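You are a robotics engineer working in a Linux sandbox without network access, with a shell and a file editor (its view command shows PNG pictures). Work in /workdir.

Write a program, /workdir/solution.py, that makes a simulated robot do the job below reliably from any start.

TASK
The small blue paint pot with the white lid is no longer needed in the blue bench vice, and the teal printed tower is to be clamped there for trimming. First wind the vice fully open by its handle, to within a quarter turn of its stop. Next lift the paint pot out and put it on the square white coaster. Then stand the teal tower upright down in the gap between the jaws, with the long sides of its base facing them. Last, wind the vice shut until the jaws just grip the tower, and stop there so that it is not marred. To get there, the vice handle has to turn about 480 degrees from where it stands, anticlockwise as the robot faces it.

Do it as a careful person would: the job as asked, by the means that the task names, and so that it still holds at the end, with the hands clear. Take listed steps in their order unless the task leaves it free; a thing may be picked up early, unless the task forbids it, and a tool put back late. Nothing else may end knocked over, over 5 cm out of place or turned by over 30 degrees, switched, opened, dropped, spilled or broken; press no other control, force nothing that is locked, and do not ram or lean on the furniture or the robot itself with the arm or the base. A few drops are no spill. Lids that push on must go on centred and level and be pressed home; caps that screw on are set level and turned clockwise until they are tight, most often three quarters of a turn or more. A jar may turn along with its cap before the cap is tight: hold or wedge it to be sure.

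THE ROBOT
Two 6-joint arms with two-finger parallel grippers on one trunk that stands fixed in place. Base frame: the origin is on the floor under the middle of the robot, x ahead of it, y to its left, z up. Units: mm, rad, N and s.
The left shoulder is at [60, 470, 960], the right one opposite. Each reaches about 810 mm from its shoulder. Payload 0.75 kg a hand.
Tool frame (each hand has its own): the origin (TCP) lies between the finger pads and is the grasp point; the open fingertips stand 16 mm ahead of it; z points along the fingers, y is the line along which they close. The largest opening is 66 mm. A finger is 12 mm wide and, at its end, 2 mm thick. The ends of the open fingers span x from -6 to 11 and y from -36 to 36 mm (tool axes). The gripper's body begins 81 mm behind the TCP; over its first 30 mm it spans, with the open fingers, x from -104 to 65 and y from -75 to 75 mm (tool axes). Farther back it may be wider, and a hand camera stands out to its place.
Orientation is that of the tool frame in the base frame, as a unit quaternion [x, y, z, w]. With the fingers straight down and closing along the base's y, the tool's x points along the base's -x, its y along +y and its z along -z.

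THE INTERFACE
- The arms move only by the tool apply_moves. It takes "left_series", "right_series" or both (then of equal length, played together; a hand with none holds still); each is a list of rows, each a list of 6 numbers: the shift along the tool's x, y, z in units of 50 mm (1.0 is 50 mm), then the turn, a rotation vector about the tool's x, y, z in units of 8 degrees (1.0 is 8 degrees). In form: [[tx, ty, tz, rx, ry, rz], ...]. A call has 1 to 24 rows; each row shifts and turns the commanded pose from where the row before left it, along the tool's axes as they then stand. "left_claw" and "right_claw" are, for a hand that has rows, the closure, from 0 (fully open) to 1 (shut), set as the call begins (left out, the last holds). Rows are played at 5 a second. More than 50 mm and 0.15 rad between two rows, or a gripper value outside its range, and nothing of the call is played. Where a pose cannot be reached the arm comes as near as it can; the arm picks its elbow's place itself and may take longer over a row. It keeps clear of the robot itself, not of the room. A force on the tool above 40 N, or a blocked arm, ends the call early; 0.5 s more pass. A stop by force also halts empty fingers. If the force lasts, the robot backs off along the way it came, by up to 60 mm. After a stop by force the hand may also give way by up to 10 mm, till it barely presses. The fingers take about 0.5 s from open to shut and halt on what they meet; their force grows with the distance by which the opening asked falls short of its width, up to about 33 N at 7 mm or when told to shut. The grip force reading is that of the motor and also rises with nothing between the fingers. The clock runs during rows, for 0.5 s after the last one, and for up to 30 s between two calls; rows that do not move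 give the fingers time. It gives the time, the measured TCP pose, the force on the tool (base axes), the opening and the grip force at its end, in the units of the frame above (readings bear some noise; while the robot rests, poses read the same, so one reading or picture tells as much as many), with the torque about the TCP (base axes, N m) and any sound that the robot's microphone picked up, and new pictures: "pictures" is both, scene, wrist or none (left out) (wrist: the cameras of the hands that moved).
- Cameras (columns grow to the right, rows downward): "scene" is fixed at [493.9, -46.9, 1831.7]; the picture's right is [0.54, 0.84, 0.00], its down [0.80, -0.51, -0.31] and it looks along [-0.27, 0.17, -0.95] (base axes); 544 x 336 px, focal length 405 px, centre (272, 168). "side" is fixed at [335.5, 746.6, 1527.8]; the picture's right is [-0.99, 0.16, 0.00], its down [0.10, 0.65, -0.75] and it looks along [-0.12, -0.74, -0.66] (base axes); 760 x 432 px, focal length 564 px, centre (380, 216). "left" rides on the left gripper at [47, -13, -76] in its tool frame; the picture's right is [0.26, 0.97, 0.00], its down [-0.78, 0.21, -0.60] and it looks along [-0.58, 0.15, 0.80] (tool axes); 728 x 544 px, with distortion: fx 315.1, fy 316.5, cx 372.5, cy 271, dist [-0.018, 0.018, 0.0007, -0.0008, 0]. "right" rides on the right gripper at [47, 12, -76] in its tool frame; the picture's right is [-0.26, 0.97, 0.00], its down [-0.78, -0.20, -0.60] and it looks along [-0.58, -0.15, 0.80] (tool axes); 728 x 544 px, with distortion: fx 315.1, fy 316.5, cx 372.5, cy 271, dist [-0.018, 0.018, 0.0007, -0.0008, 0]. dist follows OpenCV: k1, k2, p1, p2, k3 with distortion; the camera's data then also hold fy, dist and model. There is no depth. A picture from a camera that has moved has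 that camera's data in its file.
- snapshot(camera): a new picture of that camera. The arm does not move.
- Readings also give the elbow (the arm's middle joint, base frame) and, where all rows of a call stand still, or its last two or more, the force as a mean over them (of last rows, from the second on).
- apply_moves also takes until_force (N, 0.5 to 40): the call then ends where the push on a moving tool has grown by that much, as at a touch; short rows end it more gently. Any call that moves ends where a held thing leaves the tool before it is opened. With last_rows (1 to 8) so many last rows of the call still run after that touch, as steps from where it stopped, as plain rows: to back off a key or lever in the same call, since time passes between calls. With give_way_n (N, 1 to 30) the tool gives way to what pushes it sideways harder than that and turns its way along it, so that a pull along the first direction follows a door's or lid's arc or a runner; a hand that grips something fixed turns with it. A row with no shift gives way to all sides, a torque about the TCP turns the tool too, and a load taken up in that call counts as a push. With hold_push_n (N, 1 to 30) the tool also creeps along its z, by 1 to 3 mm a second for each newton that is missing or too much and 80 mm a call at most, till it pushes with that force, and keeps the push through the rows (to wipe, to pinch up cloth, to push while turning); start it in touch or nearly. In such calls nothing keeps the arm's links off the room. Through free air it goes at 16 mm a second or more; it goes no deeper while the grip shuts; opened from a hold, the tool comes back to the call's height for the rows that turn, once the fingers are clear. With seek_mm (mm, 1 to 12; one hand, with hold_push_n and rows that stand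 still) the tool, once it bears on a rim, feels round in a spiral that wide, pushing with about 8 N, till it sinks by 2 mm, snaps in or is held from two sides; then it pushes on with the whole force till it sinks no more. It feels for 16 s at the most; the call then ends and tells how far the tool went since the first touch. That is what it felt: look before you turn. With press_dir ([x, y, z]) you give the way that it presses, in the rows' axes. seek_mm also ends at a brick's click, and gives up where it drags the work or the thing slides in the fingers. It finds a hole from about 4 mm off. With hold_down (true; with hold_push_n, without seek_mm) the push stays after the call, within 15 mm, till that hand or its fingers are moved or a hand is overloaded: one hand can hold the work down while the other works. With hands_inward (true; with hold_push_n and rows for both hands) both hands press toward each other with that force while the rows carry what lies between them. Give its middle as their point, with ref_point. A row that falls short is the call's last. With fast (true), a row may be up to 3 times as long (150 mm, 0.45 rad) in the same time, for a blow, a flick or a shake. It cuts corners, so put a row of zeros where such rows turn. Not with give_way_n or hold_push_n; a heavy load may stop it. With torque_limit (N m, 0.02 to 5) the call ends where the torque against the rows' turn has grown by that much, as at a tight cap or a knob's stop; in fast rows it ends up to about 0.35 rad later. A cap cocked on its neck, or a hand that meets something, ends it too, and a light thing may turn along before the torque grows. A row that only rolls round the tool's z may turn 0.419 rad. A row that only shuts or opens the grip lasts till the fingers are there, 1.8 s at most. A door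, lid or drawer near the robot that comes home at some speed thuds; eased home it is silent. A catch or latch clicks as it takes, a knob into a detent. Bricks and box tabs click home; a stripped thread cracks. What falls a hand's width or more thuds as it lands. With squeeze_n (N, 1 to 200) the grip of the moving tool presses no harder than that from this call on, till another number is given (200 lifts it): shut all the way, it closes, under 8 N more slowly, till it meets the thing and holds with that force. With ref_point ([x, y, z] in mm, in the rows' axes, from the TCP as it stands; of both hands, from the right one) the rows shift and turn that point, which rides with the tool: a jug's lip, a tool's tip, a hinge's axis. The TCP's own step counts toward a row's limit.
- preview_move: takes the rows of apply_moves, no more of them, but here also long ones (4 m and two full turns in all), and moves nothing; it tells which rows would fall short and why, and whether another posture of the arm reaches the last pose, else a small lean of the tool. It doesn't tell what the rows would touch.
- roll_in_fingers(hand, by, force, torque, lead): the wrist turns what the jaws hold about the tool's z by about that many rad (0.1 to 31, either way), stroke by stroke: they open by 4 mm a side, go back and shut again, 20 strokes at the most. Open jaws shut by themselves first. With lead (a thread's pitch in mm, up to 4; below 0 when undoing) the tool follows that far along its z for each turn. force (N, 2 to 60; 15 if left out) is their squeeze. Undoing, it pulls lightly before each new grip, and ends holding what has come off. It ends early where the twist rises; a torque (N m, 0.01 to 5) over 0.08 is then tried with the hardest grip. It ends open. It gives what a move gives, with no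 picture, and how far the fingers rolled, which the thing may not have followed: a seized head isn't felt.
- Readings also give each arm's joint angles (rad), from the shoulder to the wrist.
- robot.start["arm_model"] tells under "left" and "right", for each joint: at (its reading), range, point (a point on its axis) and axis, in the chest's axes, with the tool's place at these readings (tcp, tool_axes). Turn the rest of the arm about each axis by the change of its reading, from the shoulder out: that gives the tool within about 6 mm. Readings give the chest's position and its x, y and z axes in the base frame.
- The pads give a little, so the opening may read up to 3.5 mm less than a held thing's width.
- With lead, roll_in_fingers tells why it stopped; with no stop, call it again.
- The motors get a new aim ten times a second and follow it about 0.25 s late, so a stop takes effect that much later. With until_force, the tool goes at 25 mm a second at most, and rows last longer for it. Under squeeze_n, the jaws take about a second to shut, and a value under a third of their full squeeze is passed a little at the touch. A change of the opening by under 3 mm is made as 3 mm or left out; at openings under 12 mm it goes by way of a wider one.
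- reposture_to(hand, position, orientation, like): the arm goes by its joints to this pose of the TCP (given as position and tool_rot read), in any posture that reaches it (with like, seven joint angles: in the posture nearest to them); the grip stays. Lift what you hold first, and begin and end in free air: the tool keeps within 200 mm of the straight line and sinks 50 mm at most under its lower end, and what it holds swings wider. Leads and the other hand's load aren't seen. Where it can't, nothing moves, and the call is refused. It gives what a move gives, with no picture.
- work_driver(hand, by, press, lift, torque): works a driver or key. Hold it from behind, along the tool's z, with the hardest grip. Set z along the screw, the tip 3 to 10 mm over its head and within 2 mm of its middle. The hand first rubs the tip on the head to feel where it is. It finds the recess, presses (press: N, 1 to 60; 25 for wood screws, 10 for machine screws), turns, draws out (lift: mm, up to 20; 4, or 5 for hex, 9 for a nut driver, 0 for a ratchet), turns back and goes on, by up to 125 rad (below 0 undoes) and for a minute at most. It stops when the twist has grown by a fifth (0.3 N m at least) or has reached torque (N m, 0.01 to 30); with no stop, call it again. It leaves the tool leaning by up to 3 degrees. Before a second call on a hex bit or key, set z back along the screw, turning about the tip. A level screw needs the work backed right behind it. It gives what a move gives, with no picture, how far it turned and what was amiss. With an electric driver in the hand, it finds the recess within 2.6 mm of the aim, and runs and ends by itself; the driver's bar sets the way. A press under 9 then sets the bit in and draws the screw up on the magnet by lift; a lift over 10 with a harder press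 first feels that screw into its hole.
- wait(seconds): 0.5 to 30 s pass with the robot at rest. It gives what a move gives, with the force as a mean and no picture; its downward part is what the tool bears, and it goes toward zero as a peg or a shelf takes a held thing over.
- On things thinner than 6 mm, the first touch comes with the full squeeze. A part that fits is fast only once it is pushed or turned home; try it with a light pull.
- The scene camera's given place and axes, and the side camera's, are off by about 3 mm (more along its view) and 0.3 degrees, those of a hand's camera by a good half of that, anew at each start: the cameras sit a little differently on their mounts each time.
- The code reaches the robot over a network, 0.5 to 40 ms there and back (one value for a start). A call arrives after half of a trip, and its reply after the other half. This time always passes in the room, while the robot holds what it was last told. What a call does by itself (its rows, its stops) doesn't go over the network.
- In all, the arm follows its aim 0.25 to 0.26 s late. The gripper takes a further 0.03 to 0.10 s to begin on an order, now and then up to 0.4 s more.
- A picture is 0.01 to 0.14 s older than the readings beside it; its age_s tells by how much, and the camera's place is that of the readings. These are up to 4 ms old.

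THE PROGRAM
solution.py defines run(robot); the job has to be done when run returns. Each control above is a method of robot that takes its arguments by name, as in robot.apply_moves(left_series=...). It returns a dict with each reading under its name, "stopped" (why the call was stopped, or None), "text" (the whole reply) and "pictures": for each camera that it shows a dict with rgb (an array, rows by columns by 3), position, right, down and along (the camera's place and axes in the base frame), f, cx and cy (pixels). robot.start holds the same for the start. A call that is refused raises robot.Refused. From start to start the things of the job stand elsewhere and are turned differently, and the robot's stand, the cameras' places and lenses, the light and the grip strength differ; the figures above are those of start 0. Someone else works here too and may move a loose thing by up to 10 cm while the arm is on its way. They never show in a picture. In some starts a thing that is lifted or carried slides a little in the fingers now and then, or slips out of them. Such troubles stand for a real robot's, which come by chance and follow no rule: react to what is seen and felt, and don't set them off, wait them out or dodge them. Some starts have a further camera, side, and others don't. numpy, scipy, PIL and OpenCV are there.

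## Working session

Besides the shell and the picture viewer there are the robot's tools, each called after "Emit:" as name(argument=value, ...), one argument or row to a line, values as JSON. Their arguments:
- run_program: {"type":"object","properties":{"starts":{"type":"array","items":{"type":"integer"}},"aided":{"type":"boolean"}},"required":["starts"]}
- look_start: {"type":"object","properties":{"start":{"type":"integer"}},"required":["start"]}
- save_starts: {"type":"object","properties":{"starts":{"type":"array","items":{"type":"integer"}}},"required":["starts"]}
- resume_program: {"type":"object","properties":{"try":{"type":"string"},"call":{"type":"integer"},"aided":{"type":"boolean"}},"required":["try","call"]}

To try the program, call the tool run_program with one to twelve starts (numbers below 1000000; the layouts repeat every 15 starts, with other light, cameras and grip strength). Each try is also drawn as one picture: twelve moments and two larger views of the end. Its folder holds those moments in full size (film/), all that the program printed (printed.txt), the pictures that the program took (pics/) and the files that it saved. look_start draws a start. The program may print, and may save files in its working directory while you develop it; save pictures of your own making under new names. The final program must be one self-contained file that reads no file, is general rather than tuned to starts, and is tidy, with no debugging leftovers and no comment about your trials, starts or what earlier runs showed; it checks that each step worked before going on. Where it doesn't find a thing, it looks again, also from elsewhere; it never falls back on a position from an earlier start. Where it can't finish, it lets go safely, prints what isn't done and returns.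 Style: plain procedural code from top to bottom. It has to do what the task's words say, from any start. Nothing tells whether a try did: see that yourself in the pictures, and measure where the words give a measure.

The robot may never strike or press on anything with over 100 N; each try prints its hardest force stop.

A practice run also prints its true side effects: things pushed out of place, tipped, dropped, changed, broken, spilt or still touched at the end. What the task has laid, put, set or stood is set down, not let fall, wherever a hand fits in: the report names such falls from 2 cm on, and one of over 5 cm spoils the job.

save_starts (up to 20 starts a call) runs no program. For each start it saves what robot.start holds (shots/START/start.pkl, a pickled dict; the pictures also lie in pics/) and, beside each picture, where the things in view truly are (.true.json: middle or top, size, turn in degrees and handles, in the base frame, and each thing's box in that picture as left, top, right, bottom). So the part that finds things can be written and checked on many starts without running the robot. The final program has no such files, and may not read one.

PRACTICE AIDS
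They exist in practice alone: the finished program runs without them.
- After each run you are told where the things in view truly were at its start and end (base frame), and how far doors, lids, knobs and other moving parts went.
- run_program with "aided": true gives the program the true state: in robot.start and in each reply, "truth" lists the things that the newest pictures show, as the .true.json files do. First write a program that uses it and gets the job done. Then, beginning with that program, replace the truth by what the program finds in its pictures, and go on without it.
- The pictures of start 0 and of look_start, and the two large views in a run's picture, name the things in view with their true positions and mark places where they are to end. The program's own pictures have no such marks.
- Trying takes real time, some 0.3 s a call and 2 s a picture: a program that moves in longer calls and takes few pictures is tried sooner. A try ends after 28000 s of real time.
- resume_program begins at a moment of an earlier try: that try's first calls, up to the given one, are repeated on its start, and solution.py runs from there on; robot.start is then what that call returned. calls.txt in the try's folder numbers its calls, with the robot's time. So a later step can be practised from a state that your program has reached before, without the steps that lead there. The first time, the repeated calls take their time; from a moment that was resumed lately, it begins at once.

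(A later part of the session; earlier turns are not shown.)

```bash
cd /workdir && cat src/c_arms.py src/d_plans.py
```

```text
# ---------------------------------------------------------------- arms
# An arm's joints are its swing, the pitch of its upper arm, the bend of its elbow and the roll, pitch and roll
# of its wrist. Its errors are the six joints' offsets, its camera's shift and the bench's shift and yaw.

WRIST_TO_TOOL = Rotation.from_euler("y", 90, degrees=True)
ERROR_SPREAD = np.array([1.5, 1.5, 1.5, 3, 3, 3, 1.7, 1.7, 1.7, 8, 8, 12, 0.7])
ERROR_DRIFT = np.array([0.06, 0.06, 0.06, 0.12, 0.12, 0.12, 0, 0, 0, 0, 0, 0, 0])
VIEW_SPREAD = np.array([0.7, 0.7, 0.7, 0.2, 0.2, 0.2])
FRICTION_LAG = np.array([0.1, 0.8, 0.55, 0.25, 0.25, 0.25])


def euler(axes, angles):
    return Rotation.from_euler(axes, np.stack(angles, axis=-1), degrees=True)


def wrist_joints(swing, pitch, tool_axes):
    return (euler("ZY", [swing, pitch]).inv() * Rotation.from_matrix(tool_axes) * WRIST_TO_TOOL.inv()).as_euler("XYX", True)


def make_arm(start, hand):
    model = start["arm_model"][hand]
    used = [k for k, (low, high) in enumerate(model["range"]) if high > low]
    chest = frame(start["chest position"])
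    chest[:3, :3] = np.transpose(start["chest axes"])
    shoulder, elbow, wrist, tcp = carry(chest, np.array([model["point"][used[k]] for k in (1, 2, 4)] + [model["tcp"]]))
    links = np.array([elbow - shoulder, wrist - elbow, tcp - wrist])
    lengths = np.linalg.norm(links, axis=1)
    swing = np.arctan2(wrist[1] - shoulder[1], wrist[0] - shoulder[0])
    ahead, across = np.array([np.cos(swing), np.sin(swing), 0]), np.array([-np.sin(swing), np.cos(swing), 0])
    upper, fore = np.degrees(np.arctan2(-links[:2, 2], links[:2] @ ahead))
    tool_axes = chest[:3, :3] @ np.transpose(model["tool_axes"])
    joints = np.r_[np.degrees(swing), upper, fore - upper, wrist_joints(np.degrees(swing), fore, tool_axes)]
    axes = np.array(model["axis"])[used] @ chest[:3, :3].T
    signs = np.sign((axes * [(0, 0, 1), across, across, links[1], np.cross(links[1], links[2]), links[2]]).sum(1))
    zeros = joints - signs * np.degrees(model["at"])[used]
    low, high = np.sort(zeros + signs * np.degrees(model["range"])[used].T, axis=0)
    low[2], low[4] = 10, 12     # keep off a straight elbow and a straight wrist
    return dict(hand=hand, shoulder=shoulder, lengths=lengths, used=used, signs=signs, zeros=zeros, low=low, high=high,
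                errors=np.zeros(13), doubt=np.diag(ERROR_SPREAD ** 2), sights=0, lead=np.zeros(6), held=None, tried=[])


def forward(arm, joints):
    """The tool's pose and the elbow's place in the base frame, for one or many sets of joints."""
    swing, pitch, bend, *wrist = np.transpose(joints)
    fore = euler("ZY", [swing, pitch + bend])
    tool = fore * euler("XYX", wrist) * WRIST_TO_TOOL
    elbow = arm["shoulder"] + euler("ZY", [swing, pitch]).apply([arm["lengths"][0], 0, 0])
    pose = np.broadcast_to(np.eye(4), np.shape(swing) + (4, 4)).copy()
    pose[..., :3, :3] = tool.as_matrix()
    pose[..., :3, 3] = elbow + fore.apply([arm["lengths"][1], 0, 0]) + tool.apply([0, 0, arm["lengths"][2]])
    return pose, elbow


def bench_for(job, errors):
    return nudged(job["bench"], np.r_[errors[9:12], 0, 0, errors[12]])


def joints_for(job, arm, poses):
    """The joint readings at which the tool truly has these poses."""
    poses = bench_for(job, arm["errors"]) @ poses
    upper, fore, hand = arm["lengths"]
    x, y, z = np.transpose(poses[..., :3, 3] - hand * poses[..., :3, 2] - arm["shoulder"])
    bend = np.arccos(np.clip((x * x + y * y + z * z - upper ** 2 - fore ** 2) / (2 * upper * fore), -1, 1))
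    pitch = -np.arctan2(z, np.hypot(x, y)) - np.arctan2(fore * np.sin(bend), upper + fore * np.cos(bend))
    swing, pitch, bend = np.degrees([np.arctan2(y, x), pitch, bend])
    wrist = wrist_joints(swing, pitch + bend, poses[..., :3, :3])
    return np.concatenate([np.stack([swing, pitch, bend], axis=-1), wrist], axis=-1) - arm["errors"][:6]


def tool_at(job, arm, joints, errors=None):
    """Where the tool truly is at these joint readings."""
    errors = arm["errors"] if errors is None else errors
    return inverse(bench_for(job, errors)) @ forward(arm, joints + errors[:6])[0]


def slack(arm, joints):
    """How far the joints are from their limits."""
    bend = joints[..., 2] + arm["errors"][2] - arm["low"][2]
    return np.minimum(np.minimum(joints - arm["low"], arm["high"] - joints).min(-1), bend)


def take_reading(job, reply):
    job["reply"] = reply
    for hand, arm in job["arms"].items():
        arm["joints"] = arm["zeros"] + arm["signs"] * np.degrees(reply[hand + "_joint angles"])[arm["used"]]
        arm["read"] = frame(reply[hand + "_position"])
        arm["read"][:3, :3] = Rotation.from_quat(reply[hand + "_tool_rot"]).as_matrix()
        arm["opening"] = reply[hand + "_gripper_width"]


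def tool_of(job, arm):
    return tool_at(job, arm, arm["joints"])


def other_arm(job, arm):
    return next(other for other in job["arms"].values() if other is not arm)


def shoulder_of(job, arm):
    return (inverse(job["bench"]) @ np.r_[arm["shoulder"], 1])[:3]


def heading_to(job, arm, target):
    x, y = target[:2] - shoulder_of(job, arm)[:2]
    return np.degrees(np.arctan2(y, x))


# ---------------------------------------------------------------- room to move

def room_for(job, points, without=()):
    """The least distance from each set of points to the bench and to the things on it."""
    x, y, z = np.moveaxis(points, -1, 0)
    clutter = np.maximum(z - 50, np.minimum(170 - x, 370 - abs(y)))
    tall = np.maximum(z - 220, np.maximum(130 - x, 310 - abs(y)))
    gaps = [np.maximum(np.minimum(z, np.minimum(clutter, tall)), -90 - x), z + 30]
    gaps += [distance_to(name, pose, points) for name, pose in {**vice_poses(job["wound"]), **job["things"]}.items()
             if name not in without]
    return np.min(gaps, axis=(0, -1))


def outline_of(job, arm, joints):
    """Points on the hand, its load and the forearm's middle line, for each set of joints."""
    tools = tool_at(job, arm, joints)
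    points = hand_points(66 if arm["held"] is None else arm["opening"])
    if arm["held"] is not None:
        points = np.vstack([points] + [carry(arm["grip"], part["corners"][::3]) for part in SHAPES[arm["held"]]])
    elbow = carry(inverse(job["bench"]), forward(arm, joints)[1][..., None, :])
    wrist = carry(tools, np.array([[0, 0, -arm["lengths"][2]]]))
    return np.concatenate([carry(tools, points)] + [wrist + t * (elbow - wrist) for t in (0.25, 0.5, 0.75, 1)], axis=-2)


def room_along(job, arm, path):
    """The room that the arm has at each set of joints, from the things and from the other arm."""
    other = other_arm(job, arm)
    points = outline_of(job, arm, path)
    apart = cKDTree(outline_of(job, other, other["joints"])).query(points[:, ::3])[0].min(1) - 45
    return np.minimum(room_for(job, points), apart)


# ---------------------------------------------------------------- moving

def call(job, arm, rows, claw=None, **options):
    if claw is not None:
        options[arm["hand"] + "_claw"] = float(claw)
    reply = job["robot"].apply_moves(**{arm["hand"] + "_series": np.array(rows, float).tolist()}, **options)
    take_reading(job, reply)
    return reply


def set_fingers(job, arm, opening, **options):
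    call(job, arm, np.zeros((7, 6)), claw=1 - opening / 66, **options)


def drive(job, arm, path, anew=True, **options):
    """Take the arm through the sets of joints, aiming ahead by its friction. Returns whether it got through."""
    if anew:
        arm["goal"] = arm["joints"]
        arm["aim"] = forward(arm, arm["joints"] + arm["lead"])[0]
    rows = []
    for joints in path:
        arm["lead"] = np.clip(arm["lead"] + 4 * (joints - arm["goal"]), -FRICTION_LAG, FRICTION_LAG)
        arm["goal"] = joints
        aim = forward(arm, joints + arm["lead"])[0]
        change = difference(aim, arm["aim"])
        for _ in range(count := int(max(np.linalg.norm(change[:3]) / 48, np.linalg.norm(change[3:]) / 8.4)) + 1):
            rows.append((change.reshape(2, 3) / count @ arm["aim"][:3, :3] / [[50], [8]]).ravel())
            arm["aim"] = nudged(arm["aim"], change / count)
    for first in range(0, len(rows), 24):
        reply = call(job, arm, rows[first:first + 24], **options)
        if reply["stopped"] or "out of reach" in reply["text"]:
            arm["lead"] = np.zeros(6)
            return False
    return True


def eased(length, step):
    """Shares of a way that is covered in steps no longer than this, gently at both ends."""
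    return (1 - np.cos(np.linspace(0, np.pi, int(np.pi / 2 * length / step) + 2)[1:])) / 2


def straight(job, arm, pose, step=15, **options):
    """Move the tool straight to a pose, as far as it is in reach."""
    now = tool_of(job, arm)
    change = difference(pose, now)
    shares = eased(max(np.linalg.norm(change[:3]), 4 * np.linalg.norm(change[3:])), step)
    path = joints_for(job, arm, np.array([nudged(now, share * change) for share in shares]))
    in_reach = np.minimum.accumulate(slack(arm, path)) > min(0, slack(arm, arm["joints"]) - 1)
    return drive(job, arm, path[in_reach], **options) and in_reach.all()


def settle(job, arm, pose, within=1.2):
    """Work off what is left between the tool and a pose close by. Returns the distance that remains."""
    for _ in range(5):
        miss = difference(pose, tool_of(job, arm))
        if np.linalg.norm(miss[:3]) < within and np.linalg.norm(miss[3:]) < within:
            break
        straight(job, arm, pose, 3)
    return np.linalg.norm(pose[:3, 3] - tool_of(job, arm)[:3, 3])


def travel(job, arm, joints):
    """Take the arm to a set of joints, in an arc that is as high as it needs to keep clear."""
    start, options = arm["joints"], []
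    length = np.linalg.norm(np.diff(forward(arm, np.linspace(start, joints, 6))[0][:, :3, 3], axis=0), axis=1).sum()
    for lift in (0, 6, 12, 20, 30):
        shares = eased(max(length + 12 * lift, 5 * abs(joints - start).max()), 45 if arm["held"] is None else 32)
        path = start + np.outer(shares, joints - start)
        path[:, 1] = np.maximum(path[:, 1] - lift * np.sqrt(abs(np.sin(np.pi * shares))), arm["low"][1] + 3)
        room = room_along(job, arm, np.vstack([start, path]))
        wanted = np.minimum(40, np.minimum(room[0] + 150 * shares, room[-1] + 150 * (1 - shares))) - 8
        options.append((max(0, (wanted - room[1:]).max()), lift, path))
        if options[-1][0] == 0:
            break
    return drive(job, arm, min(options, key=lambda option: option[:2])[2])


def pointing(position, yaw, tilt):
    """A tool pose: straight down, then tilted outward along a heading."""
    return frame(position, (0, 0, yaw)) @ frame(turn=(0, 180 - tilt, 0))


def park(job, arm, inward=20):
    """Fold the arm up near its shoulder, high and out of the cameras' way."""
    heading = -inward * np.sign(arm["shoulder"][1])
    pose = frame(arm["shoulder"], (0, 0, heading)) @ pointing((202, 0, 210), 0, 20)
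    joints = joints_for(job, arm, inverse(job["bench"]) @ pose)
    for _ in range(3):
        if abs(joints - arm["joints"]).max() > 8:
            travel(job, arm, joints)


# ---------------------------------------------------------------- choosing grips and places

STAND_OFF = 70.0        # the hand comes in along its fingers from this far back
LIFT = 62.0             # a thing is lifted and lowered straight over this height
HANDOVER_COST = 7.0


def grips_on(name):
    """Tool poses in a thing's own frame, and what each costs over the best kind of grip."""
    if name == "pot":
        ways = itertools.product((-10, 2, 24), range(0, 360, 15), range(-130, 131, 10))
        grips = [(pointing((0, 0, height), yaw, tilt) @ frame((0, 0, -3)),
                  (height > 10) * 2 + (tilt < 0) * 2 + (height > 10 and abs(tilt) > 90) * 10)
                 for height, yaw, tilt in ways if abs(tilt) >= 30 or height > 10]
    else:
        ways = itertools.product((TOWER_HALF - 10, -15), range(0, 360, 90), range(-130, 131, 5))
        grips = [(pointing((0, 0, height), yaw, 0) @ frame((10 * np.sign(tilt) * (yaw % 180 > 0), 0, 0), (0, -tilt, 0)),
                  (yaw % 180 > 0) + (tilt < 0) * 3 + abs(tilt - 35) / 20)
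                 for height, yaw, tilt in ways if abs(tilt) >= (60 if height < 0 else 30 * (yaw % 180 > 0))]
    return [np.array(column, float) for column in zip(*grips)]


def width_in(name, pose):
    """How wide a thing is between the fingers when it has this pose in the tool's frame."""
    return np.ptp(carry(pose, SHAPES[name][0]["corners"])[:, 1])


def ways_at(tools):
    """Each tool pose with those on the straight ways to and from it."""
    return np.stack([tools, tools @ frame((0, 0, -STAND_OFF / 2)), tools @ frame((0, 0, -STAND_OFF)),
                     shifted(tools, (0, 0, LIFT))], axis=1)


def reach_cost(job, arm, tools):
    """What it costs an arm to work at each tool pose; one that it has been to before costs more, so a retry differs."""
    costs = np.full(len(tools), np.inf)
    usable = np.flatnonzero(tools[:, 2, 2] < 0.35)
    if len(usable):
        usable = usable[slack(arm, joints_for(job, arm, tools[usable])) > 4]
    if len(usable):
        joints = joints_for(job, arm, ways_at(tools[usable]).reshape(-1, 4, 4)).reshape(len(usable), -1, 6)
        free = slack(arm, joints).min(1)
        strain = np.maximum(0, 20 - free) / 3 + np.maximum(0, 30 - joints[:, :, 2].min(1)) / 1.5
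        costs[usable] = np.where((free > 4) & (np.ptp(joints, axis=1).max(1) < 50), strain, np.inf)
    for before in arm["tried"]:
        costs += 1.5 * (np.linalg.norm(tools[:, :3, 3] - before[:3, 3], axis=1) < 30) * (tools[:, :3, 2] @ before[:3, 2] > 0.96)
    return costs


def room_cost(job, tools, name, wanted=10):
    room = room_for(job, carry(ways_at(tools)[:, :3], hand_points(66)).reshape(len(tools), -1, 3), [name])
    return np.where(room > wanted / 5, 12 * np.maximum(0, 1 - room / wanted), np.inf) + np.maximum(0, tools[:, 2, 2] + 0.6) * 5


def cheapest(costs, further_cost):
    """The least of the costs and its index, with a further cost that is worked out only where it can matter."""
    best = (np.inf, None)
    for batch in np.array_split(np.argsort(costs), len(costs) // 60 + 1)[:30]:
        if len(batch) == 0 or costs[batch[0]] >= best[0]:
            break
        total = costs[batch] + further_cost(batch)
        if total.min() < best[0]:
            best = (total.min(), batch[total.argmin()])
    return best


def best_place(job, arm, name, grips, grip_costs, places):
    """The cheapest pair of a grip and a place for one arm: cost, grip and place."""
    g, p = [index.ravel() for index in np.meshgrid(np.arange(len(grips)), np.arange(len(places)))]
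    tools = places[p] @ grips[g]
    cost, k = cheapest(grip_costs[g] + reach_cost(job, arm, tools), lambda batch: room_cost(job, tools[batch], name))
    return (cost, None, None) if k is None else (cost, grips[g[k]], places[p[k]])


def hands_cost(grip, grips):
    """What it costs that an open hand comes to each of the grips while another one, at its grip, opens and leaves."""
    points = hand_points(66)
    ways = carry(ways_at(grips)[:, :3], points[points[:, 2] > -110]).reshape(len(grips), -1, 3)
    other = carry(ways_at(grip[None])[0, :3], np.vstack([points, hand_points(38)])).reshape(-1, 3)
    apart = cKDTree(other).query(ways, distance_upper_bound=30)[0].min(1)
    return np.where(apart > 10, np.maximum(0, 22 - apart) / 2, np.inf)


def best_handover(job, giver, name, grip, places):
    """How the other arm can take a thing over in the air and bring it to a place: cost, the thing's pose, its grip."""
    taker = other_arm(job, giver)
    grips, costs = grips_on(name)
    usable = np.flatnonzero((grips[:, :3, 2] @ grip[:3, 2] < 0.2) & (abs(grips[:, 2, 3] - grip[2, 3]) > 22))
    grips, costs = grips[usable], costs[usable]
    if len(grips) == 0:
        return np.inf, None, None
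    costs += hands_cost(grip, grips)
    kinds = [(*other[2].round(2), round(width_in(name, inverse(other)) / 20)) for other in grips]
    for kind in set(kinds):
        alike = np.array([k == kind for k in kinds])
        costs[alike] += best_place(job, taker, name, grips[alike][:1], np.zeros(1), places)[0]
    usable = np.argsort(costs)[:min(60, np.isfinite(costs).sum())]
    grips, costs = grips[usable], costs[usable]
    ways = itertools.product((-20, 30), range(-180, 181, 60), (110, 200), range(-40, 41, 20), range(40, 101, 20), range(-90, 91, 30))
    tools = np.array([pointing((x, y, z), heading_to(job, giver, (x, y)) + turn, tilt) @ frame(turn=(0, 0, roll))
                      for x, y, z, turn, tilt, roll in ways if z > 150 or abs(y) > 100])
    tool_costs = reach_cost(job, giver, tools) + (tools[:, 2, 3] > 150)
    tools, tool_costs = tools[tool_costs < 4], tool_costs[tool_costs < 4]
    g, t = [index.ravel() for index in np.meshgrid(np.arange(len(grips)), np.arange(len(tools)))]
    takes = tools[t] @ inverse(grip) @ grips[g]
    cost, k = cheapest(costs[g] + tool_costs[t] + reach_cost(job, taker, takes),
                       lambda batch: room_cost(job, takes[batch], name, 35) + room_cost(job, tools[t[batch]], name, 35))
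    return (cost, None, None) if k is None else (cost + HANDOVER_COST, tools[t[k]] @ inverse(grip), grips[g[k]])


def best_pick(job, name, places):
    """The arm and the grip with which a thing is best brought to one of the places, and what that costs."""
    grips, kinds = grips_on(name)
    tools = job["things"][name] @ grips
    options, givers = [(np.inf, None, None)], []
    for arm in job["arms"].values():
        costs = kinds + reach_cost(job, arm, tools)
        usable = np.isfinite(costs)
        if usable.any():
            costs[usable] += room_cost(job, tools[usable], name)
            usable = costs < costs.min() + 12
            cost, grip, _ = best_place(job, arm, name, grips[usable], costs[usable], places)
            options.append((cost, arm, grip))
            for end in (grips[:, 2, 3] < -5, grips[:, 2, 3] > 15):
                givers.append((costs[end].min(), arm, grips[end][costs[end].argmin()]))
    for cost, arm, grip in sorted(givers, key=lambda giver: giver[0]):
        if cost + HANDOVER_COST + 2 < min(option[0] for option in options):
            options.append((cost + best_handover(job, arm, name, grip, places)[0], arm, grip))
    return min(options, key=lambda option: option[0])


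def spun(name, pose):
    """All the poses in which a thing looks as it does in this one."""
    return np.array([pose @ frame(turn=(0, 0, yaw)) for yaw in range(0, 360, 15 if name == "pot" else 180)])


def goal_places(job, name):
    if name == "pot":
        return spun(name, frame(job["things"]["coaster"][:3, 3] + [0, 0, POT_HALF]))
    return spun(name, frame((-TOWER_BASE / 2 - 8, 0, GAP_FLOOR + TOWER_HALF)))


def resting_places(job, name):
    """Free spots on the bench, one on each side of the vice, where a thing can stand and wait for a new grip."""
    spots = np.array([(x, y, POT_HALF if name == "pot" else TOWER_HALF) for x in (30, 90) for y in range(-290, 291, 20)])
    free = np.min([distance_to(key, pose, spots * [1, 1, 0]) for key, pose in all_but(job, name).items()], axis=0)
    costs = np.maximum(0, 60 - free) + np.hypot(spots[:, 0], abs(spots[:, 1]) - 190) / 10
    return np.vstack([spun(name, frame(spots[np.argmin(costs + 1000 * (spots[:, 1] * side < 0))])) for side in (-1, 1)])
```

```bash
cd /workdir && cat src/e_looking.py src/f_crank.py
```

```text
# ---------------------------------------------------------------- looking

def in_camera(view, poses):
    return {name: inverse(view["camera"]) @ pose for name, pose in poses.items()}


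def all_but(job, name):
    """Poses of everything that is known to be on the bench or in a hand, save one thing."""
    held = {arm["held"]: tool_of(job, arm) @ arm["grip"] for arm in job["arms"].values() if arm["held"]}
    return {key: pose for key, pose in {**vice_poses(job["wound"]), **job["things"], **held}.items() if key != name}


def fit_camera(view, scene, expected, spread):
    """Fit the vice in a picture. Returns the camera's offset from its expected pose, its information and the support."""
    def place(x, _):
        return {name: inverse(nudged(expected, x)) @ pose for name, pose in scene.items()}

    def vice_pixel(x):
        return project(view, carry(place(x, view)["vice"], np.array([[0.0, 0, 70]])))[0]

    _, pixel_slopes = slopes(vice_pixel, np.zeros(6))
    pixel_spread = pixel_slopes @ spread @ pixel_slopes.T
    reach = int(np.clip(3.5 * np.sqrt(pixel_spread.diagonal().max()), 4, 70))
    poses = {name: pose for name, pose in place(np.zeros(6), view).items() if name in VICE}
    shift, _, _ = best_cover(view, {"blue": evidence_of(view)["blue"]}, poses, reach)
    first = spread @ pixel_slopes.T @ np.linalg.solve(pixel_spread + 9 * np.eye(2), shift)
    reaches = [r for r in (14, 14, 10, 10) if r < reach] + [7, 5, 3, 2.5]
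    x, information = fit([view], ("vice", "jaw"), place, first, spread, reaches)
    seen, share = support(view, place(x, view), ("vice", "jaw"))
    note("vice", "", view, place(x, view), "seen %.0f share %.2f" % (seen, share), x, "reach", reach)
    return x, information, share * min(1, seen / 50)


def correct_arm(job, arm, view):
    """Learn from the vice in a hand's picture how far the arm's readings are off; doubt them more if it fits badly."""
    mount, scene = inverse(arm["read"]) @ view["given"], all_but(job, None)

    def camera_for(errors):
        return tool_at(job, arm, arm["joints"], errors) @ shifted(mount, errors[6:9])

    view["camera"] = expected = camera_for(arm["errors"])
    arm["doubt"] = arm["doubt"] + np.diag(ERROR_DRIFT ** 2)
    if support(view, in_camera(view, scene), ("vice", "jaw"))[0] < 40:
        return
    _, effect = slopes(lambda errors: difference(camera_for(errors), expected), arm["errors"])
    errors, needed = arm["errors"], 0.6
    for doubt in (arm["doubt"], arm["doubt"] + np.diag(0.3 * ERROR_SPREAD) ** 2):
        spread = effect @ doubt @ effect.T + np.diag(VIEW_SPREAD ** 2)
        x, information, share = fit_camera(view, scene, expected, spread)
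        if share > needed:
            gain = doubt @ effect.T @ inverse(spread)
            arm["errors"] = errors + gain @ x
            arm["doubt"] = doubt - gain @ (spread - inverse(inverse(spread) + information)) @ gain.T
            view["camera"] = nudged(expected, x)
        needed = max(0.7, share + 0.08)
        if share > 0.75:
            break
    arm["sights"] += arm["errors"] is not errors


def hand_view(job, arm):
    reply = call(job, arm, np.zeros((2, 6)), pictures="wrist")
    view = make_view(reply["pictures"][arm["hand"]])
    own, other = inverse(view["given"]) @ arm["read"], other_arm(job, arm)
    beside = inverse(tool_of(job, arm)) @ tool_of(job, other)
    near = np.linalg.norm(beside[:3, 3]) < 200
    hide_fingers(view, [(own, arm["opening"])] + [(own @ beside, other["opening"])] * int(near))
    correct_arm(job, arm, view)
    return view


def fixed_views(job):
    views = []
    for name in job["cameras"]:
        views.append(make_view(job["robot"].snapshot(camera=name)["pictures"][name]))
        views[-1]["camera"] = job["cameras"][name]
    return views


def survey(job):
    """Find the vice with the fixed cameras, and those cameras from the vice. Returns their views, if it is found."""
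    views = fixed_views(job)
    found = [(view, *find_bench(view)) for view in views]
    _, best, best_share = max(found, key=lambda f: f[2])
    note("survey", [(round(share, 2), None if bench is None else difference(bench, np.eye(4))) for _, bench, share in found])
    if best_share < 0.6:
        return []
    found = [(view, bench) for view, bench, share in found if share >= 0.6 and not has_moved(bench, best, 80, 5)]
    rays = [view["given"][:3, 2] for view, _ in found]
    weights = [inverse(4 ** 2 * np.eye(3) + 14 ** 2 * np.outer(ray, ray)) for ray in rays]
    doubt = inverse(sum(weights))
    job["bench"] = best.copy()
    job["bench"][:3, 3] = doubt @ sum(weight @ bench[:3, 3] for weight, (_, bench) in zip(weights, found))
    for arm in job["arms"].values():
        arm["doubt"][9:12, 9:12] = 2 * doubt
    for name, view in zip(job["cameras"], views):
        given = inverse(job["bench"]) @ view["given"]
        first = next((difference(inverse(bench) @ view["given"], given) for v, bench in found if v is view), None)
        if first is not None:
            x, _ = fit([view], VICE, lambda x, _: vice_in(inverse(nudged(given, x)), job["wound"]),
                       first, [4, 4, 6, 0.3, 0.3, 0.3], (3, 2.5, 2, 2))
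            given = nudged(given, x)
        job["cameras"][name] = view["camera"] = given
    note("bench", difference(job["bench"], np.eye(4)))
    return views


def sighted(job, view, name, guess):
    """A thing's pose if the picture has it near a guess, else None."""
    if (inverse(view["camera"]) @ guess)[2, 3] < 40:
        return None
    pixel = project(view, (inverse(view["camera"]) @ guess)[None, :3, 3])[0]
    reach = int(4 + 15 * view["lens"][0, 0] / np.linalg.norm(guess[:3, 3] - view["camera"][:3, 3]))
    _, _, slid = place_by_colour(view, view["camera"], evidence_of(view), lambda p: {name: p}, guess, pixel, reach)
    fits = [refine([view], name, first, all_but(job, name), freedom(name, first)) for first in (guess, slid)
            if np.linalg.norm(first[:3, 3] - guess[:3, 3]) < 40]
    pose, seen, share = max(fits, key=lambda f: f[1] * (f[2] - 0.4))
    note(name, "", view, in_camera(view, {name: pose}), "seen %.0f share %.2f" % (seen, share), difference(pose, guess))
    return pose if seen > 15 and share > 0.6 else None


def seen_at(job, name, views):
    """Where the pictures show a thing, or None."""
    found, others = [], all_but(job, name)
    for view in views:
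        pose = sighted(job, view, name, job["things"][name]) if name in job["things"] else None
        if pose is None:
            pose = search(view, name, others)
            note(name, "search", view, {} if pose is None else in_camera(view, {name: pose}), pose is not None and pose[:3, 3])
        if pose is not None:
            found.append(pose)
    if len(found) > 1:
        fits = [refine(views, name, pose, others, freedom(name, pose), (5, 3, 2.5)) for pose in found]
        return max(fits, key=lambda f: f[1] * (f[2] - 0.4))[0]
    return found[0] if found else None


def locate(job, name, views):
    """Bring a thing's pose up to date from pictures. Returns whether they show it."""
    pose = seen_at(job, name, views)
    if pose is not None:
        job["things"][name] = pose
    return pose is not None


def look_at(job, arm, target, yaw, tilt, distance=230):
    """Take a hand to where its camera sees a point, with the tool as near to a heading and tilt as it can be."""
    mount = job["mounts"][arm["hand"]]
    sight = np.array([-0.27, 0, 0.96])
    ways = np.array(list(itertools.product(range(-90, 91, 15), range(-45, 46, 15), (0, 40, 90, 150, 220))))
    tools = np.array([pointing(target, yaw + turn, tilt + lean) @ frame(-mount[:3, 3] - sight * (distance + farther))
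                      for turn, lean, farther in ways])
    joints = joints_for(job, arm, tools)
    costs = abs(ways) @ [1 / 30, 1 / 15, 1 / 30] + np.maximum(0, 15 - slack(arm, joints)) / 3
    usable = [k for k in np.argsort(costs) if slack(arm, joints[k]) > 4][:60]
    if usable:
        costs = costs[usable] + np.maximum(0, 45 - room_along(job, arm, joints[usable])) / 3
        travel(job, arm, joints[usable[costs.argmin()]])
    return hand_view(job, arm)


def calibrate(job, arm):
    """Let a hand look at the vice from several sides till its readings are corrected. Returns whether they are."""
    park(job, other_arm(job, arm))
    inward = heading_to(job, arm, np.zeros(2))
    for target, yaw, tilt, distance in (((-10, 0, 70), inward, 20, 230), ((-70, 0, 60), 0, 45, 230),
                                        ((0, 0, 70), inward, 50, 300), ((0, 0, 70), inward / 2, 30, 260)):
        if arm["sights"] < 2:
            look_at(job, arm, target, yaw, tilt, distance)
    return arm["sights"] >= 2


def look_closely(job, name, spot):
    """Look for a thing with the hand that is nearer to a spot. Returns whether it is seen."""
    arm = min(job["arms"].values(), key=lambda arm: np.linalg.norm(shoulder_of(job, arm) - spot))
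    park(job, other_arm(job, arm))
    return locate(job, name, [look_at(job, arm, spot, heading_to(job, arm, spot), 25)])


def find(job, name):
    """Find a thing: where it was, then with the fixed cameras, then with the hands all along the bench."""
    if name in job["things"] and look_closely(job, name, job["things"][name][:3, 3]):
        return True
    for arm in job["arms"].values():
        park(job, arm)
    if locate(job, name, fixed_views(job)):
        look_closely(job, name, job["things"][name][:3, 3])
        return True
    spots = [(-20, 0, 80)] + [(x, y, 20) for y in (120, 260, -120, -260) for x in (20, 170)]
    return any(look_closely(job, name, np.array(spot)) for spot in spots)


# ---------------------------------------------------------------- the handle
# The knob is held lightly, so that it can roll in the fingers and so that they give way where the handle stops.

def at_knob(wound, way=0):
    """The tool's pose for holding the knob: the fingers cross it at a slant, their tips clear of the crank.

    While it winds one way or the other, the tool keeps a little outside the knob's circle and leads it downward.
    """
    x, y, z = knob_at(wound)
    lead = 5 * max(0, way * np.cos(np.radians(wound - 35 * way)))
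    return pointing((x - 6, y * (1 + 0.05 * abs(way)), max(z - 1 - lead, -1)), 0, 45)


def crank_arm(job):
    circle = np.array([at_knob(wound) for wound in range(0, 360, 30)])
    return max(job["arms"].values(), key=lambda arm: min(slack(arm, joints_for(job, arm, circle)).min(), 25)
               - abs(shoulder_of(job, arm)[1]) / 50)


def read_handle(job, views, within):
    """Bring the handle's turn up to date from pictures. Returns whether they show it."""
    wound, backing = find_wound(views, [view["camera"] for view in views], job["things"], job["wound"], within)
    note("crank", "", views[0], in_camera(views[0], vice_poses(wound)), "wound %.1f backing %.0f" % (wound, backing))
    if backing > 25:
        job["wound"] = wound
    return backing > 25


def see_handle(job, arm):
    park(job, other_arm(job, arm))
    for yaw, tilt, within in ((0, 45, 75), (heading_to(job, arm, knob_at(0)), 30, 175), (0, 60, 175)):
        if read_handle(job, [look_at(job, arm, (-90, 0, 60), yaw, tilt)], within):
            return True
    return False


def take_knob(job, arm):
    if not travel(job, arm, joints_for(job, arm, at_knob(job["wound"]) @ frame((0, 0, -STAND_OFF)))):
        return False
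    read_handle(job, [hand_view(job, arm)], 15)
    straight(job, arm, at_knob(job["wound"]) @ frame((0, 0, -35)), claw=0.3)
    if not straight(job, arm, at_knob(job["wound"]), 8) or settle(job, arm, at_knob(job["wound"])) > 8:
        return False
    set_fingers(job, arm, 0, squeeze_n=10)
    set_fingers(job, arm, 0, squeeze_n=5)
    note("knob", arm["opening"], difference(tool_of(job, arm), at_knob(job["wound"])))
    return 8 < arm["opening"] < 22


def turn_knob(job, arm, to):
    """Wind with the knob in the fingers. Returns whether the knob came along all the way."""
    way, through = np.sign(to - job["wound"]), True
    while (to - job["wound"]) * way > 0.1:
        start, end = job["wound"], job["wound"] + np.clip(to - job["wound"], -60, 60)
        turns = np.linspace(start, end, int(np.ceil(abs(end - start) / 10)) + 1)[1:]
        path = joints_for(job, arm, np.array([at_knob(wound, way) for wound in turns]))
        through = drive(job, arm, path, anew=not through)
        _, y, z = tool_of(job, arm)[:3, 3] - [0, 0, SPINDLE_Z - 6]
        behind = (end - np.degrees(np.arctan2(-z, -y)) + 180) % 360 - 180
        note("turn", "%.0f behind %.1f r %.1f" % (end, behind, np.hypot(y, z)), arm["opening"], job["reply"][arm["hand"] + "_force"], DEV_handle(job))
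        followed = through and abs(behind) < 30
        job["wound"] = end if followed else end - behind
        slipped = "left the tool" in (job["reply"]["stopped"] or "") and (job["wound"] - start) * way > 5
        if not (followed or slipped) or not 8 < arm["opening"] < 26:
            job["wound"] = end - behind
            return False
    return True


def feel_for_grip(job, arm):
    """Wind on in small steps with the lightest hold, till the knob stays behind and pushes the fingers apart."""
    set_fingers(job, arm, 0, squeeze_n=3)
    least = arm["opening"]
    while job["wound"] < TOUCHING + 70 and arm["opening"] > 8:
        job["wound"] += 2.5
        through = drive(job, arm, joints_for(job, arm, at_knob(job["wound"], 1))[None], anew=False)
        note("feel", job["wound"], arm["opening"], job["reply"][arm["hand"] + "_force"], DEV_handle(job))
        if arm["opening"] > least + 4.5 or not through:
            return through
        least = min(least + 0.4, arm["opening"])
    return False


def let_go_knob(job, arm):
    set_fingers(job, arm, 50)
    straight(job, arm, tool_of(job, arm) @ frame((0, 0, -STAND_OFF)))
    set_fingers(job, arm, 66)
```

```bash
cd /workdir && cat src/g_carry.py src/h_job.py; cat dev/tail.py; cat build.py
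```

```text
# ---------------------------------------------------------------- carrying

def still_holds(job, arm):
    """Whether the hand has its load. If that is gone, the hand opens and rises."""
    if arm["held"] is not None and arm["opening"] < 5:
        note("lost", arm["held"])
        arm["held"] = None
        straight(job, arm, shifted(tool_of(job, arm), (0, 0, 40)), 10)
        set_fingers(job, arm, 66)
    return arm["held"] is not None


def check_grip(job, arm, view):
    """Find from a hand's picture how its load has slid or swung between the fingers. Returns whether that is seen."""
    name, grip = arm["held"], arm["grip"]
    to_camera = inverse(view["given"]) @ arm["read"] @ frame(-arm["errors"][6:9])
    others = in_camera(view, all_but(job, name))

    def place(x, _):
        return {**others, name: to_camera @ frame(x[:3], x[3:]) @ grip}

    def fitted(first, spread):
        x, _ = fit([view], (name,), place, first, spread, (10, 7, 5, 3, 2.5))
        seen, share = support(view, place(x, view), (name,))
        return seen * (share - 0.35) - np.linalg.norm(x) / 3, share * min(1, seen / 40), x

    slides = np.array([(*shift, 0, 0, 0) for shift in itertools.product(np.linspace(-4, 4, 6), (-2, 0, 2), np.linspace(-4, 4, 6))])
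    middles = np.array([(x, 0, z, 0, swing, 0) for x in (-10, 0, 10) for z in (-10, 0, 10) for swing in range(-60, 61, 4)])
    shifts = slides[:, :3] @ to_camera[:3, :3].T
    scores = np.concatenate([outline_scores(view, name, place(x, view)[name], shifts) for x in middles])
    guesses = (middles[:, None] + slides).reshape(-1, 6)
    near = np.flatnonzero(abs(guesses) @ [1, 0, 1, 0, 1, 0] < 5)
    unmoved = max((fitted(first, [1.5, 2, 1.5, 1, 1, 1]) for first in (np.zeros(6), guesses[near[scores[near].argmax()]])),
                  key=lambda f: f[0])
    fits = [(1.15 * unmoved[0] + 5, *unmoved[1:]), fitted(unmoved[2], [12, 2, 12, 2, 30, 2])]
    for _ in range(8):
        first = guesses[scores.argmax()]
        fits.append(fitted(first, [12, 2, 12, 2, 30, 2]))
        scores[abs(guesses - first) @ [1, 0, 1, 0, 0.5, 0] < 7] = -np.inf
    _, share, x = max(fits, key=lambda f: f[0])
    note("held", name, view, {name: place(x, view)[name]}, "share %.2f" % share, x, arm["opening"], [int(f[0]) for f in fits])
    if share > 0.55:
        arm["grip"] = frame(x[:3], x[3:]) @ grip
    return share > 0.55


def back_off(job, arm):
    set_fingers(job, arm, 66)
    straight(job, arm, tool_of(job, arm) @ frame((0, 0, -STAND_OFF)), 8)


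def take(job, arm, name, grip, offered=False):
    """Close a hand on a thing, watching it on the way in. Returns whether the hand has it.

    A thing that the other hand offers, and has seen, can only be a little off its known pose.
    """
    planned = job["things"][name]
    if not travel(job, arm, joints_for(job, arm, planned @ grip @ frame((0, 0, -STAND_OFF)))):
        return False
    for back in (30, 0):
        view = hand_view(job, arm)
        if offered:
            job["things"][name] = refine([view], name, job["things"][name], all_but(job, name), [3, 3, 2, 2, 2, 0.01])[0]
            note(name, "offered", view, in_camera(view, {name: job["things"][name]}), difference(job["things"][name], planned))
        if (not (offered or locate(job, name, [view])) or has_moved(job["things"][name], planned, 15, 20)
                or not straight(job, arm, job["things"][name] @ grip @ frame((0, 0, -back)), 8)):
            back_off(job, arm)
            return False
    if settle(job, arm, job["things"][name] @ grip) < 8:
        set_fingers(job, arm, 0, squeeze_n=20)
    note("gripped", name, arm["opening"], difference(tool_of(job, arm), job["things"][name] @ grip))
    if abs(arm["opening"] + 2 - width_in(name, inverse(grip))) > 6:
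        back_off(job, arm)
        return False
    arm["held"], arm["grip"] = name, inverse(tool_of(job, arm)) @ job["things"].pop(name)
    arm["grip"][1, 3] = 0
    return True


def pick_up(job, arm, name, grip):
    park(job, other_arm(job, arm))
    arm["tried"].append(job["things"][name] @ grip)
    if take(job, arm, name, grip):
        straight(job, arm, shifted(tool_of(job, arm), (0, 0, LIFT)), 10)
    if still_holds(job, arm):
        check_grip(job, arm, hand_view(job, arm))


def hand_over(job, giver, meeting, grip):
    name, taker = giver["held"], other_arm(job, giver)
    taker["tried"].append(meeting @ grip)
    through = travel(job, giver, joints_for(job, giver, meeting @ inverse(giver["grip"])))
    if not still_holds(job, giver) or not through:
        return
    seen = check_grip(job, giver, hand_view(job, giver))
    job["things"][name] = tool_of(job, giver) @ giver["grip"]
    if not has_moved(job["things"][name], meeting, 25, 15) and take(job, taker, name, grip, seen):
        giver["held"] = None
        back_off(job, giver)
        park(job, giver)
        if still_holds(job, taker):
            check_grip(job, taker, hand_view(job, taker))
    else:
        del job["things"][name]
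        park(job, taker)


def coaster_moved(job, view):
    """Whether a hand's picture, or else a fixed camera, shows the coaster well away from where it was."""
    pose = seen_at(job, "coaster", [view])
    if pose is None:
        pose = seen_at(job, "coaster", fixed_views(job))
    if pose is None or not has_moved(pose, job["things"]["coaster"], 12, 180):
        return False
    job["things"]["coaster"] = pose
    return True


def put_down(job, arm, place):
    """Set the load down. The hand keeps it if it slides in the fingers or if the coaster is not where it was."""
    name, planned = arm["held"], arm["grip"]
    on_coaster = name == "pot" and distance_to("coaster", job["things"]["coaster"], place[:3, 3]) < POT_HALF + 3

    def above(height):
        return shifted(place @ inverse(arm["grip"]), (0, 0, height))

    arm["tried"].append(above(0))
    through = travel(job, arm, joints_for(job, arm, above(LIFT)))
    for height in (LIFT, 15):
        through = through and straight(job, arm, above(height), 8) and settle(job, arm, above(height)) < 8
        if not still_holds(job, arm):
            return
        view = hand_view(job, arm)
        check_grip(job, arm, view)
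        if not through or has_moved(arm["grip"], planned, 8, 10) or (on_coaster and coaster_moved(job, view)):
            straight(job, arm, above(LIFT), 8)
            return
    straight(job, arm, above(4), 4)
    settle(job, arm, above(4))
    straight(job, arm, above(-4), 2)
    note("down", difference(tool_of(job, arm) @ arm["grip"], place), job["reply"][arm["hand"] + "_force"])
    job["things"][name], arm["held"] = place, None
    back_off(job, arm)


def deliver(job, name, places_for):
    """Bring a thing that a hand has to one of the places, by way of the other hand where that is better."""
    for _ in range(8):
        arm = next((arm for arm in job["arms"].values() if still_holds(job, arm)), None)
        if arm is None:
            return
        places, grip = places_for(job, name), inverse(arm["grip"])
        cost, _, place = best_place(job, arm, name, grip[None], np.zeros(1), places)
        handover = best_handover(job, arm, name, grip, places) if cost > HANDOVER_COST + 5 else (np.inf,)
        note("deliver", arm["hand"], cost, handover[0])
        if handover[0] < cost:
            hand_over(job, arm, *handover[1:])
        elif place is not None:
            put_down(job, arm, place)
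        else:
            return


def move(job, name):
    """Take a thing to its goal; failing that, stand it where it can be gripped better, or put it back."""
    origin = job["things"][name]
    ways = [goal_places, resting_places, lambda *_: spun(name, origin)]
    for first in range(2):
        cost, arm, grip = best_pick(job, name, ways[first](job, name))
        note("pick", name, first, cost, arm and arm["hand"])
        if grip is not None:
            pick_up(job, arm, name, grip)
            for places_for in ways[first:]:
                deliver(job, name, places_for)
            return


# ---------------------------------------------------------------- the job

def find_vice(job):
    for inward in (20, -25, 50):
        for arm in job["arms"].values():
            park(job, arm, inward)
        views = survey(job)
        if views:
            for name in ("pot", "tower", "coaster"):
                locate(job, name, views)
            arm = crank_arm(job)
            return calibrate(job, other_arm(job, arm)) and calibrate(job, arm)
    return False


def open_vice(job):
    arm = crank_arm(job)
    for _ in range(6):
        if not see_handle(job, arm):
            return False
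        tr(job)
        if job["wound"] < OPEN_ENOUGH + 20:
            checkpoint(job, "open")
            return True
        if take_knob(job, arm):
            turn_knob(job, arm, OPEN_ENOUGH)
        let_go_knob(job, arm)
    return False


def in_place(job, name):
    pose = job["things"][name]
    x, y, z = pose[:3, 3] - goal_places(job, name)[0][:3, 3]
    note("in place?", name, x, y, z, lean_of(pose), pose[:3, 0])
    if name == "pot":
        return np.hypot(x, y) < 25 and abs(z) < 8 and lean_of(pose) < 12
    return -OPEN_GAP < pose[0, 3] < 0 and abs(y) < 12 and abs(z) < 7 and lean_of(pose) < 7 and abs(pose[0, 0]) > 0.96


def bring(job, name):
    for tries_left in range(6, -1, -1):
        if (name == "pot" and not find(job, "coaster")) or not find(job, name):
            return False
        tr(job)
        if in_place(job, name):
            checkpoint(job, name)
            return True
        if tries_left:
            move(job, name)
        if any(arm["held"] for arm in job["arms"].values()):
            return False
    return False


def shut_vice(job):
    arm, stops = crank_arm(job), []
    for _ in range(6):
        if not see_handle(job, arm):
            return False
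        felt = (take_knob(job, arm) and turn_knob(job, arm, max(job["wound"], TOUCHING - 35))
                and feel_for_grip(job, arm))
        let_go_knob(job, arm)
        if not see_handle(job, arm) or not find(job, "tower"):
            return False
        tr(job)
        if not in_place(job, "tower"):
            if not (open_vice(job) and bring(job, "tower")):
                return False
            continue
        stops.append(job["wound"])
        stuck = len(stops) > 2 and np.ptp(stops[-3:]) < 6 and OPEN_GAP - job["wound"] * FEED < TOWER_BASE + 2
        if stuck or (felt and abs(job["wound"] - TOUCHING) < 20):
            return True
    return False


def clear_hands(job):
    """Lay down what a hand still has, as low as it goes, and take both hands away."""
    for arm in job["arms"].values():
        if arm["held"] is not None:
            spot = resting_places(job, arm["held"])[-1 if arm["hand"] == "left" else 0][:3, 3]
            tool = pointing(spot + [0, 0, 100], heading_to(job, arm, spot), 30)
            travel(job, arm, joints_for(job, arm, tool))
            lowest = min(carry(tool @ arm["grip"], part["corners"])[:, 2].min() for part in SHAPES[arm["held"]])
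            straight(job, arm, shifted(tool, (0, 0, -lowest - 2)), 4)
            arm["held"] = None
        if arm["opening"] < 60:
            back_off(job, arm)
        park(job, arm)


def run(robot):
    start = robot.start
    job = dict(robot=robot, arms={hand: make_arm(start, hand) for hand in HANDS}, wound=TO_OPEN, things={},
               cameras={name: None for name in start["pictures"] if name not in HANDS}, bench=frame((3000, 0, 0)))
    note("job", job)
    take_reading(job, start)
    job["mounts"] = {hand: inverse(job["arms"][hand]["read"]) @ make_view(start["pictures"][hand])["given"] for hand in HANDS}
    steps = [("find the vice", find_vice),
             ("wind the vice open", open_vice),
             ("put the paint pot on the coaster", lambda job: bring(job, "pot")),
             ("stand the tower between the jaws", lambda job: bring(job, "tower")),
             ("wind the vice shut on the tower", shut_vice),
             ("see that the pot is still on the coaster", lambda job: bring(job, "pot"))]
    try:
        while steps and steps[0][1](job):
            del steps[0]
    except robot.Refused as refusal:
        print("A call was refused:", refusal)
    clear_hands(job)
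    print("Not done: " + "; ".join(text for text, _ in steps) if steps else "Done.")


# ---- dev only
import pickle, time, base64
np.set_printoptions(precision=1, suppress=True, linewidth=220)
DEV = dict(ims=[], job=None, n=0)
def _draw(v, poses, names, text, size=300):
    e = visible_edges(v, poses, names) if poses else dict(pixel=np.zeros((0, 2)), rim=[])
    if len(e['pixel']):
        lo, hi = e['pixel'].min(0), e['pixel'].max(0); c = (lo + hi) / 2; w = max(60, int((hi - lo).max() * 1.15 + 30))
    else: c = np.array(v['rgb'].shape[1::-1]) / 2; w = v['rgb'].shape[1]
    s = size / w; M = np.array([[s, 0, size / 2 - s * c[0]], [0, s, size / 2 - s * c[1]]])
    im = (255 * (v['rgb'] / 255.) ** .75).astype(np.uint8); im[v['hidden'] > 0, 0] //= 2
    im = cv2.warpAffine(im, M, (size, size), flags=cv2.INTER_CUBIC if s > 1 else cv2.INTER_AREA)
    for u, r in zip(e['pixel'], e['rim']):
        cv2.circle(im, tuple(((M[:, :2] @ u + M[:, 2]) * 8).astype(int)), 6, (255, 0, 0) if r else (0, 255, 0), -1, cv2.LINE_AA, 3)
    cv2.putText(im, text, (3, 14), 0, .45, (255, 255, 0), 1)
    return im[..., ::-1]
def DEV_handle(job):
    return [t['now'] for t in job['reply'].get('truth') or [] if t['name'] == 'vice handle']
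def note(name, *a):
    if name == 'job': DEV['job'] = a[0]; return
    job = DEV['job']; t = job['reply']['clock'] if job and 'reply' in job else 0
    if len(a) > 2 and isinstance(a[1], dict) and 'rgb' in a[1]:
        tag, view, poses = a[:3]; a = (tag,) + a[3:]
        names = [n for n in poses if (n in ('vice', 'jaw') if name == 'vice' else n == 'crank' if name == 'crank' else True)]
        try: cv2.imwrite('n%03d.jpg' % DEV['n'], _draw(view, poses, names, '%d %s %s' % (DEV['n'], name, ' '.join(x for x in a if isinstance(x, str)))))
        except Exception as e: a += (repr(e),)
        name = '#%d %s' % (DEV['n'], name); DEV['n'] += 1
    with open('log.txt', 'a') as f: print('%6.1f' % t, name, *[round(x, 1) if isinstance(x, float) else x for x in a], file=f)
def checkpoint(job, tag):
    job['robot'].wait(seconds=0.5)
    pickle.dump({k: v for k, v in job.items() if k not in ('robot', 'reply')}, open(tag + '.pkl', 'wb'))
    note('checkpoint', tag)
def restore(robot, data):
    job = pickle.loads(base64.b64decode(data)); job['robot'] = robot; DEV['job'] = job
    take_reading(job, robot.start); return job
def tr(job, tag=''):
    out = {t['name']: t for t in job['reply'].get('truth') or []}
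    if not out: return
    s = []
    for k, t in out.items():
        if k.split()[-1] in ('handle', 'jaw'): s.append('%s %.2f' % (k.split()[-1], t['now']))
        if k.split()[-1] in ('pot', 'tower', 'coaster'): s.append('%s %s tilt %s yaw %s' % (k.split()[-1], t['centre'], t['tilt'], t['yaw']))
    note('TRUTH', tag, ' | '.join(s))
_call = call
def call(job, arm, rows, claw=None, **options):
    r = _call(job, arm, rows, claw, **options)
    if r['stopped'] or 'reach' in r['text'] or 'sound' in r['text'] or 'short' in r['text']: note('STOP', arm['hand'], r['stopped'], '|', r['text'][:260].replace('\n', ' '), [l for l in r['text'].split('\n') if 'sound' in l])
    return r
_check_grip = check_grip
def check_grip(job, arm, view):
    pickle.dump(dict(job={k: v for k, v in job.items() if k != 'robot'}, hand=arm['hand']), open('held%03d.pkl' % DEV['n'], 'wb'))
    out = _check_grip(job, arm, view)
    p = tool_of(job, arm) @ arm['grip']
    for t in job['reply'].get('truth') or []:
        if t['name'].endswith(arm['held']):
            V = np.array([x for x in job['reply']['truth'] if x['name'] == 'vice handle'][0]['pivot']) if any(x['name'] == 'vice handle' for x in job['reply']['truth']) else None
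            note('   est', p[:3, 3], 'tilt %.0f' % lean_of(p), 'true', t['centre'], t['tilt'], t['yaw'], V)
    return out
_hand_view = hand_view
def hand_view(job, arm):
    before = pickle.dumps({k: v for k, v in job.items() if k not in ('robot', 'reply')})
    n = DEV['n']; note('view', arm['hand'], arm['joints'])
    view = _hand_view(job, arm)
    pickle.dump(dict(job=before, hand=arm['hand'], reply={k: v for k, v in job['reply'].items() if k != 'pictures'}), open('view%03d_%05d.pkl' % (n, job['reply']['clock'] * 10), 'wb'))
    return view
import sys,glob,base64,re
src=''.join(open(f).read() for f in sorted(glob.glob('src/[a-y]_*.py')))
if sys.argv[1]=='final':
    out=''.join(l for l in src.splitlines(True) if not re.match(r'\s*(note|checkpoint|tr)\(',l))
else:
    out=src+open('dev/tail.py').read()
    if len(sys.argv)>2: out+='\nSTATE=%r\n'%base64.b64encode(open(sys.argv[2],'rb').read())
    if sys.argv[1]!='dev': out+='\n'+open(sys.argv[1]).read()
open('solution.py','w').write(out);compile(out,'s','exec');print(out.count('\n'),'lines')
```

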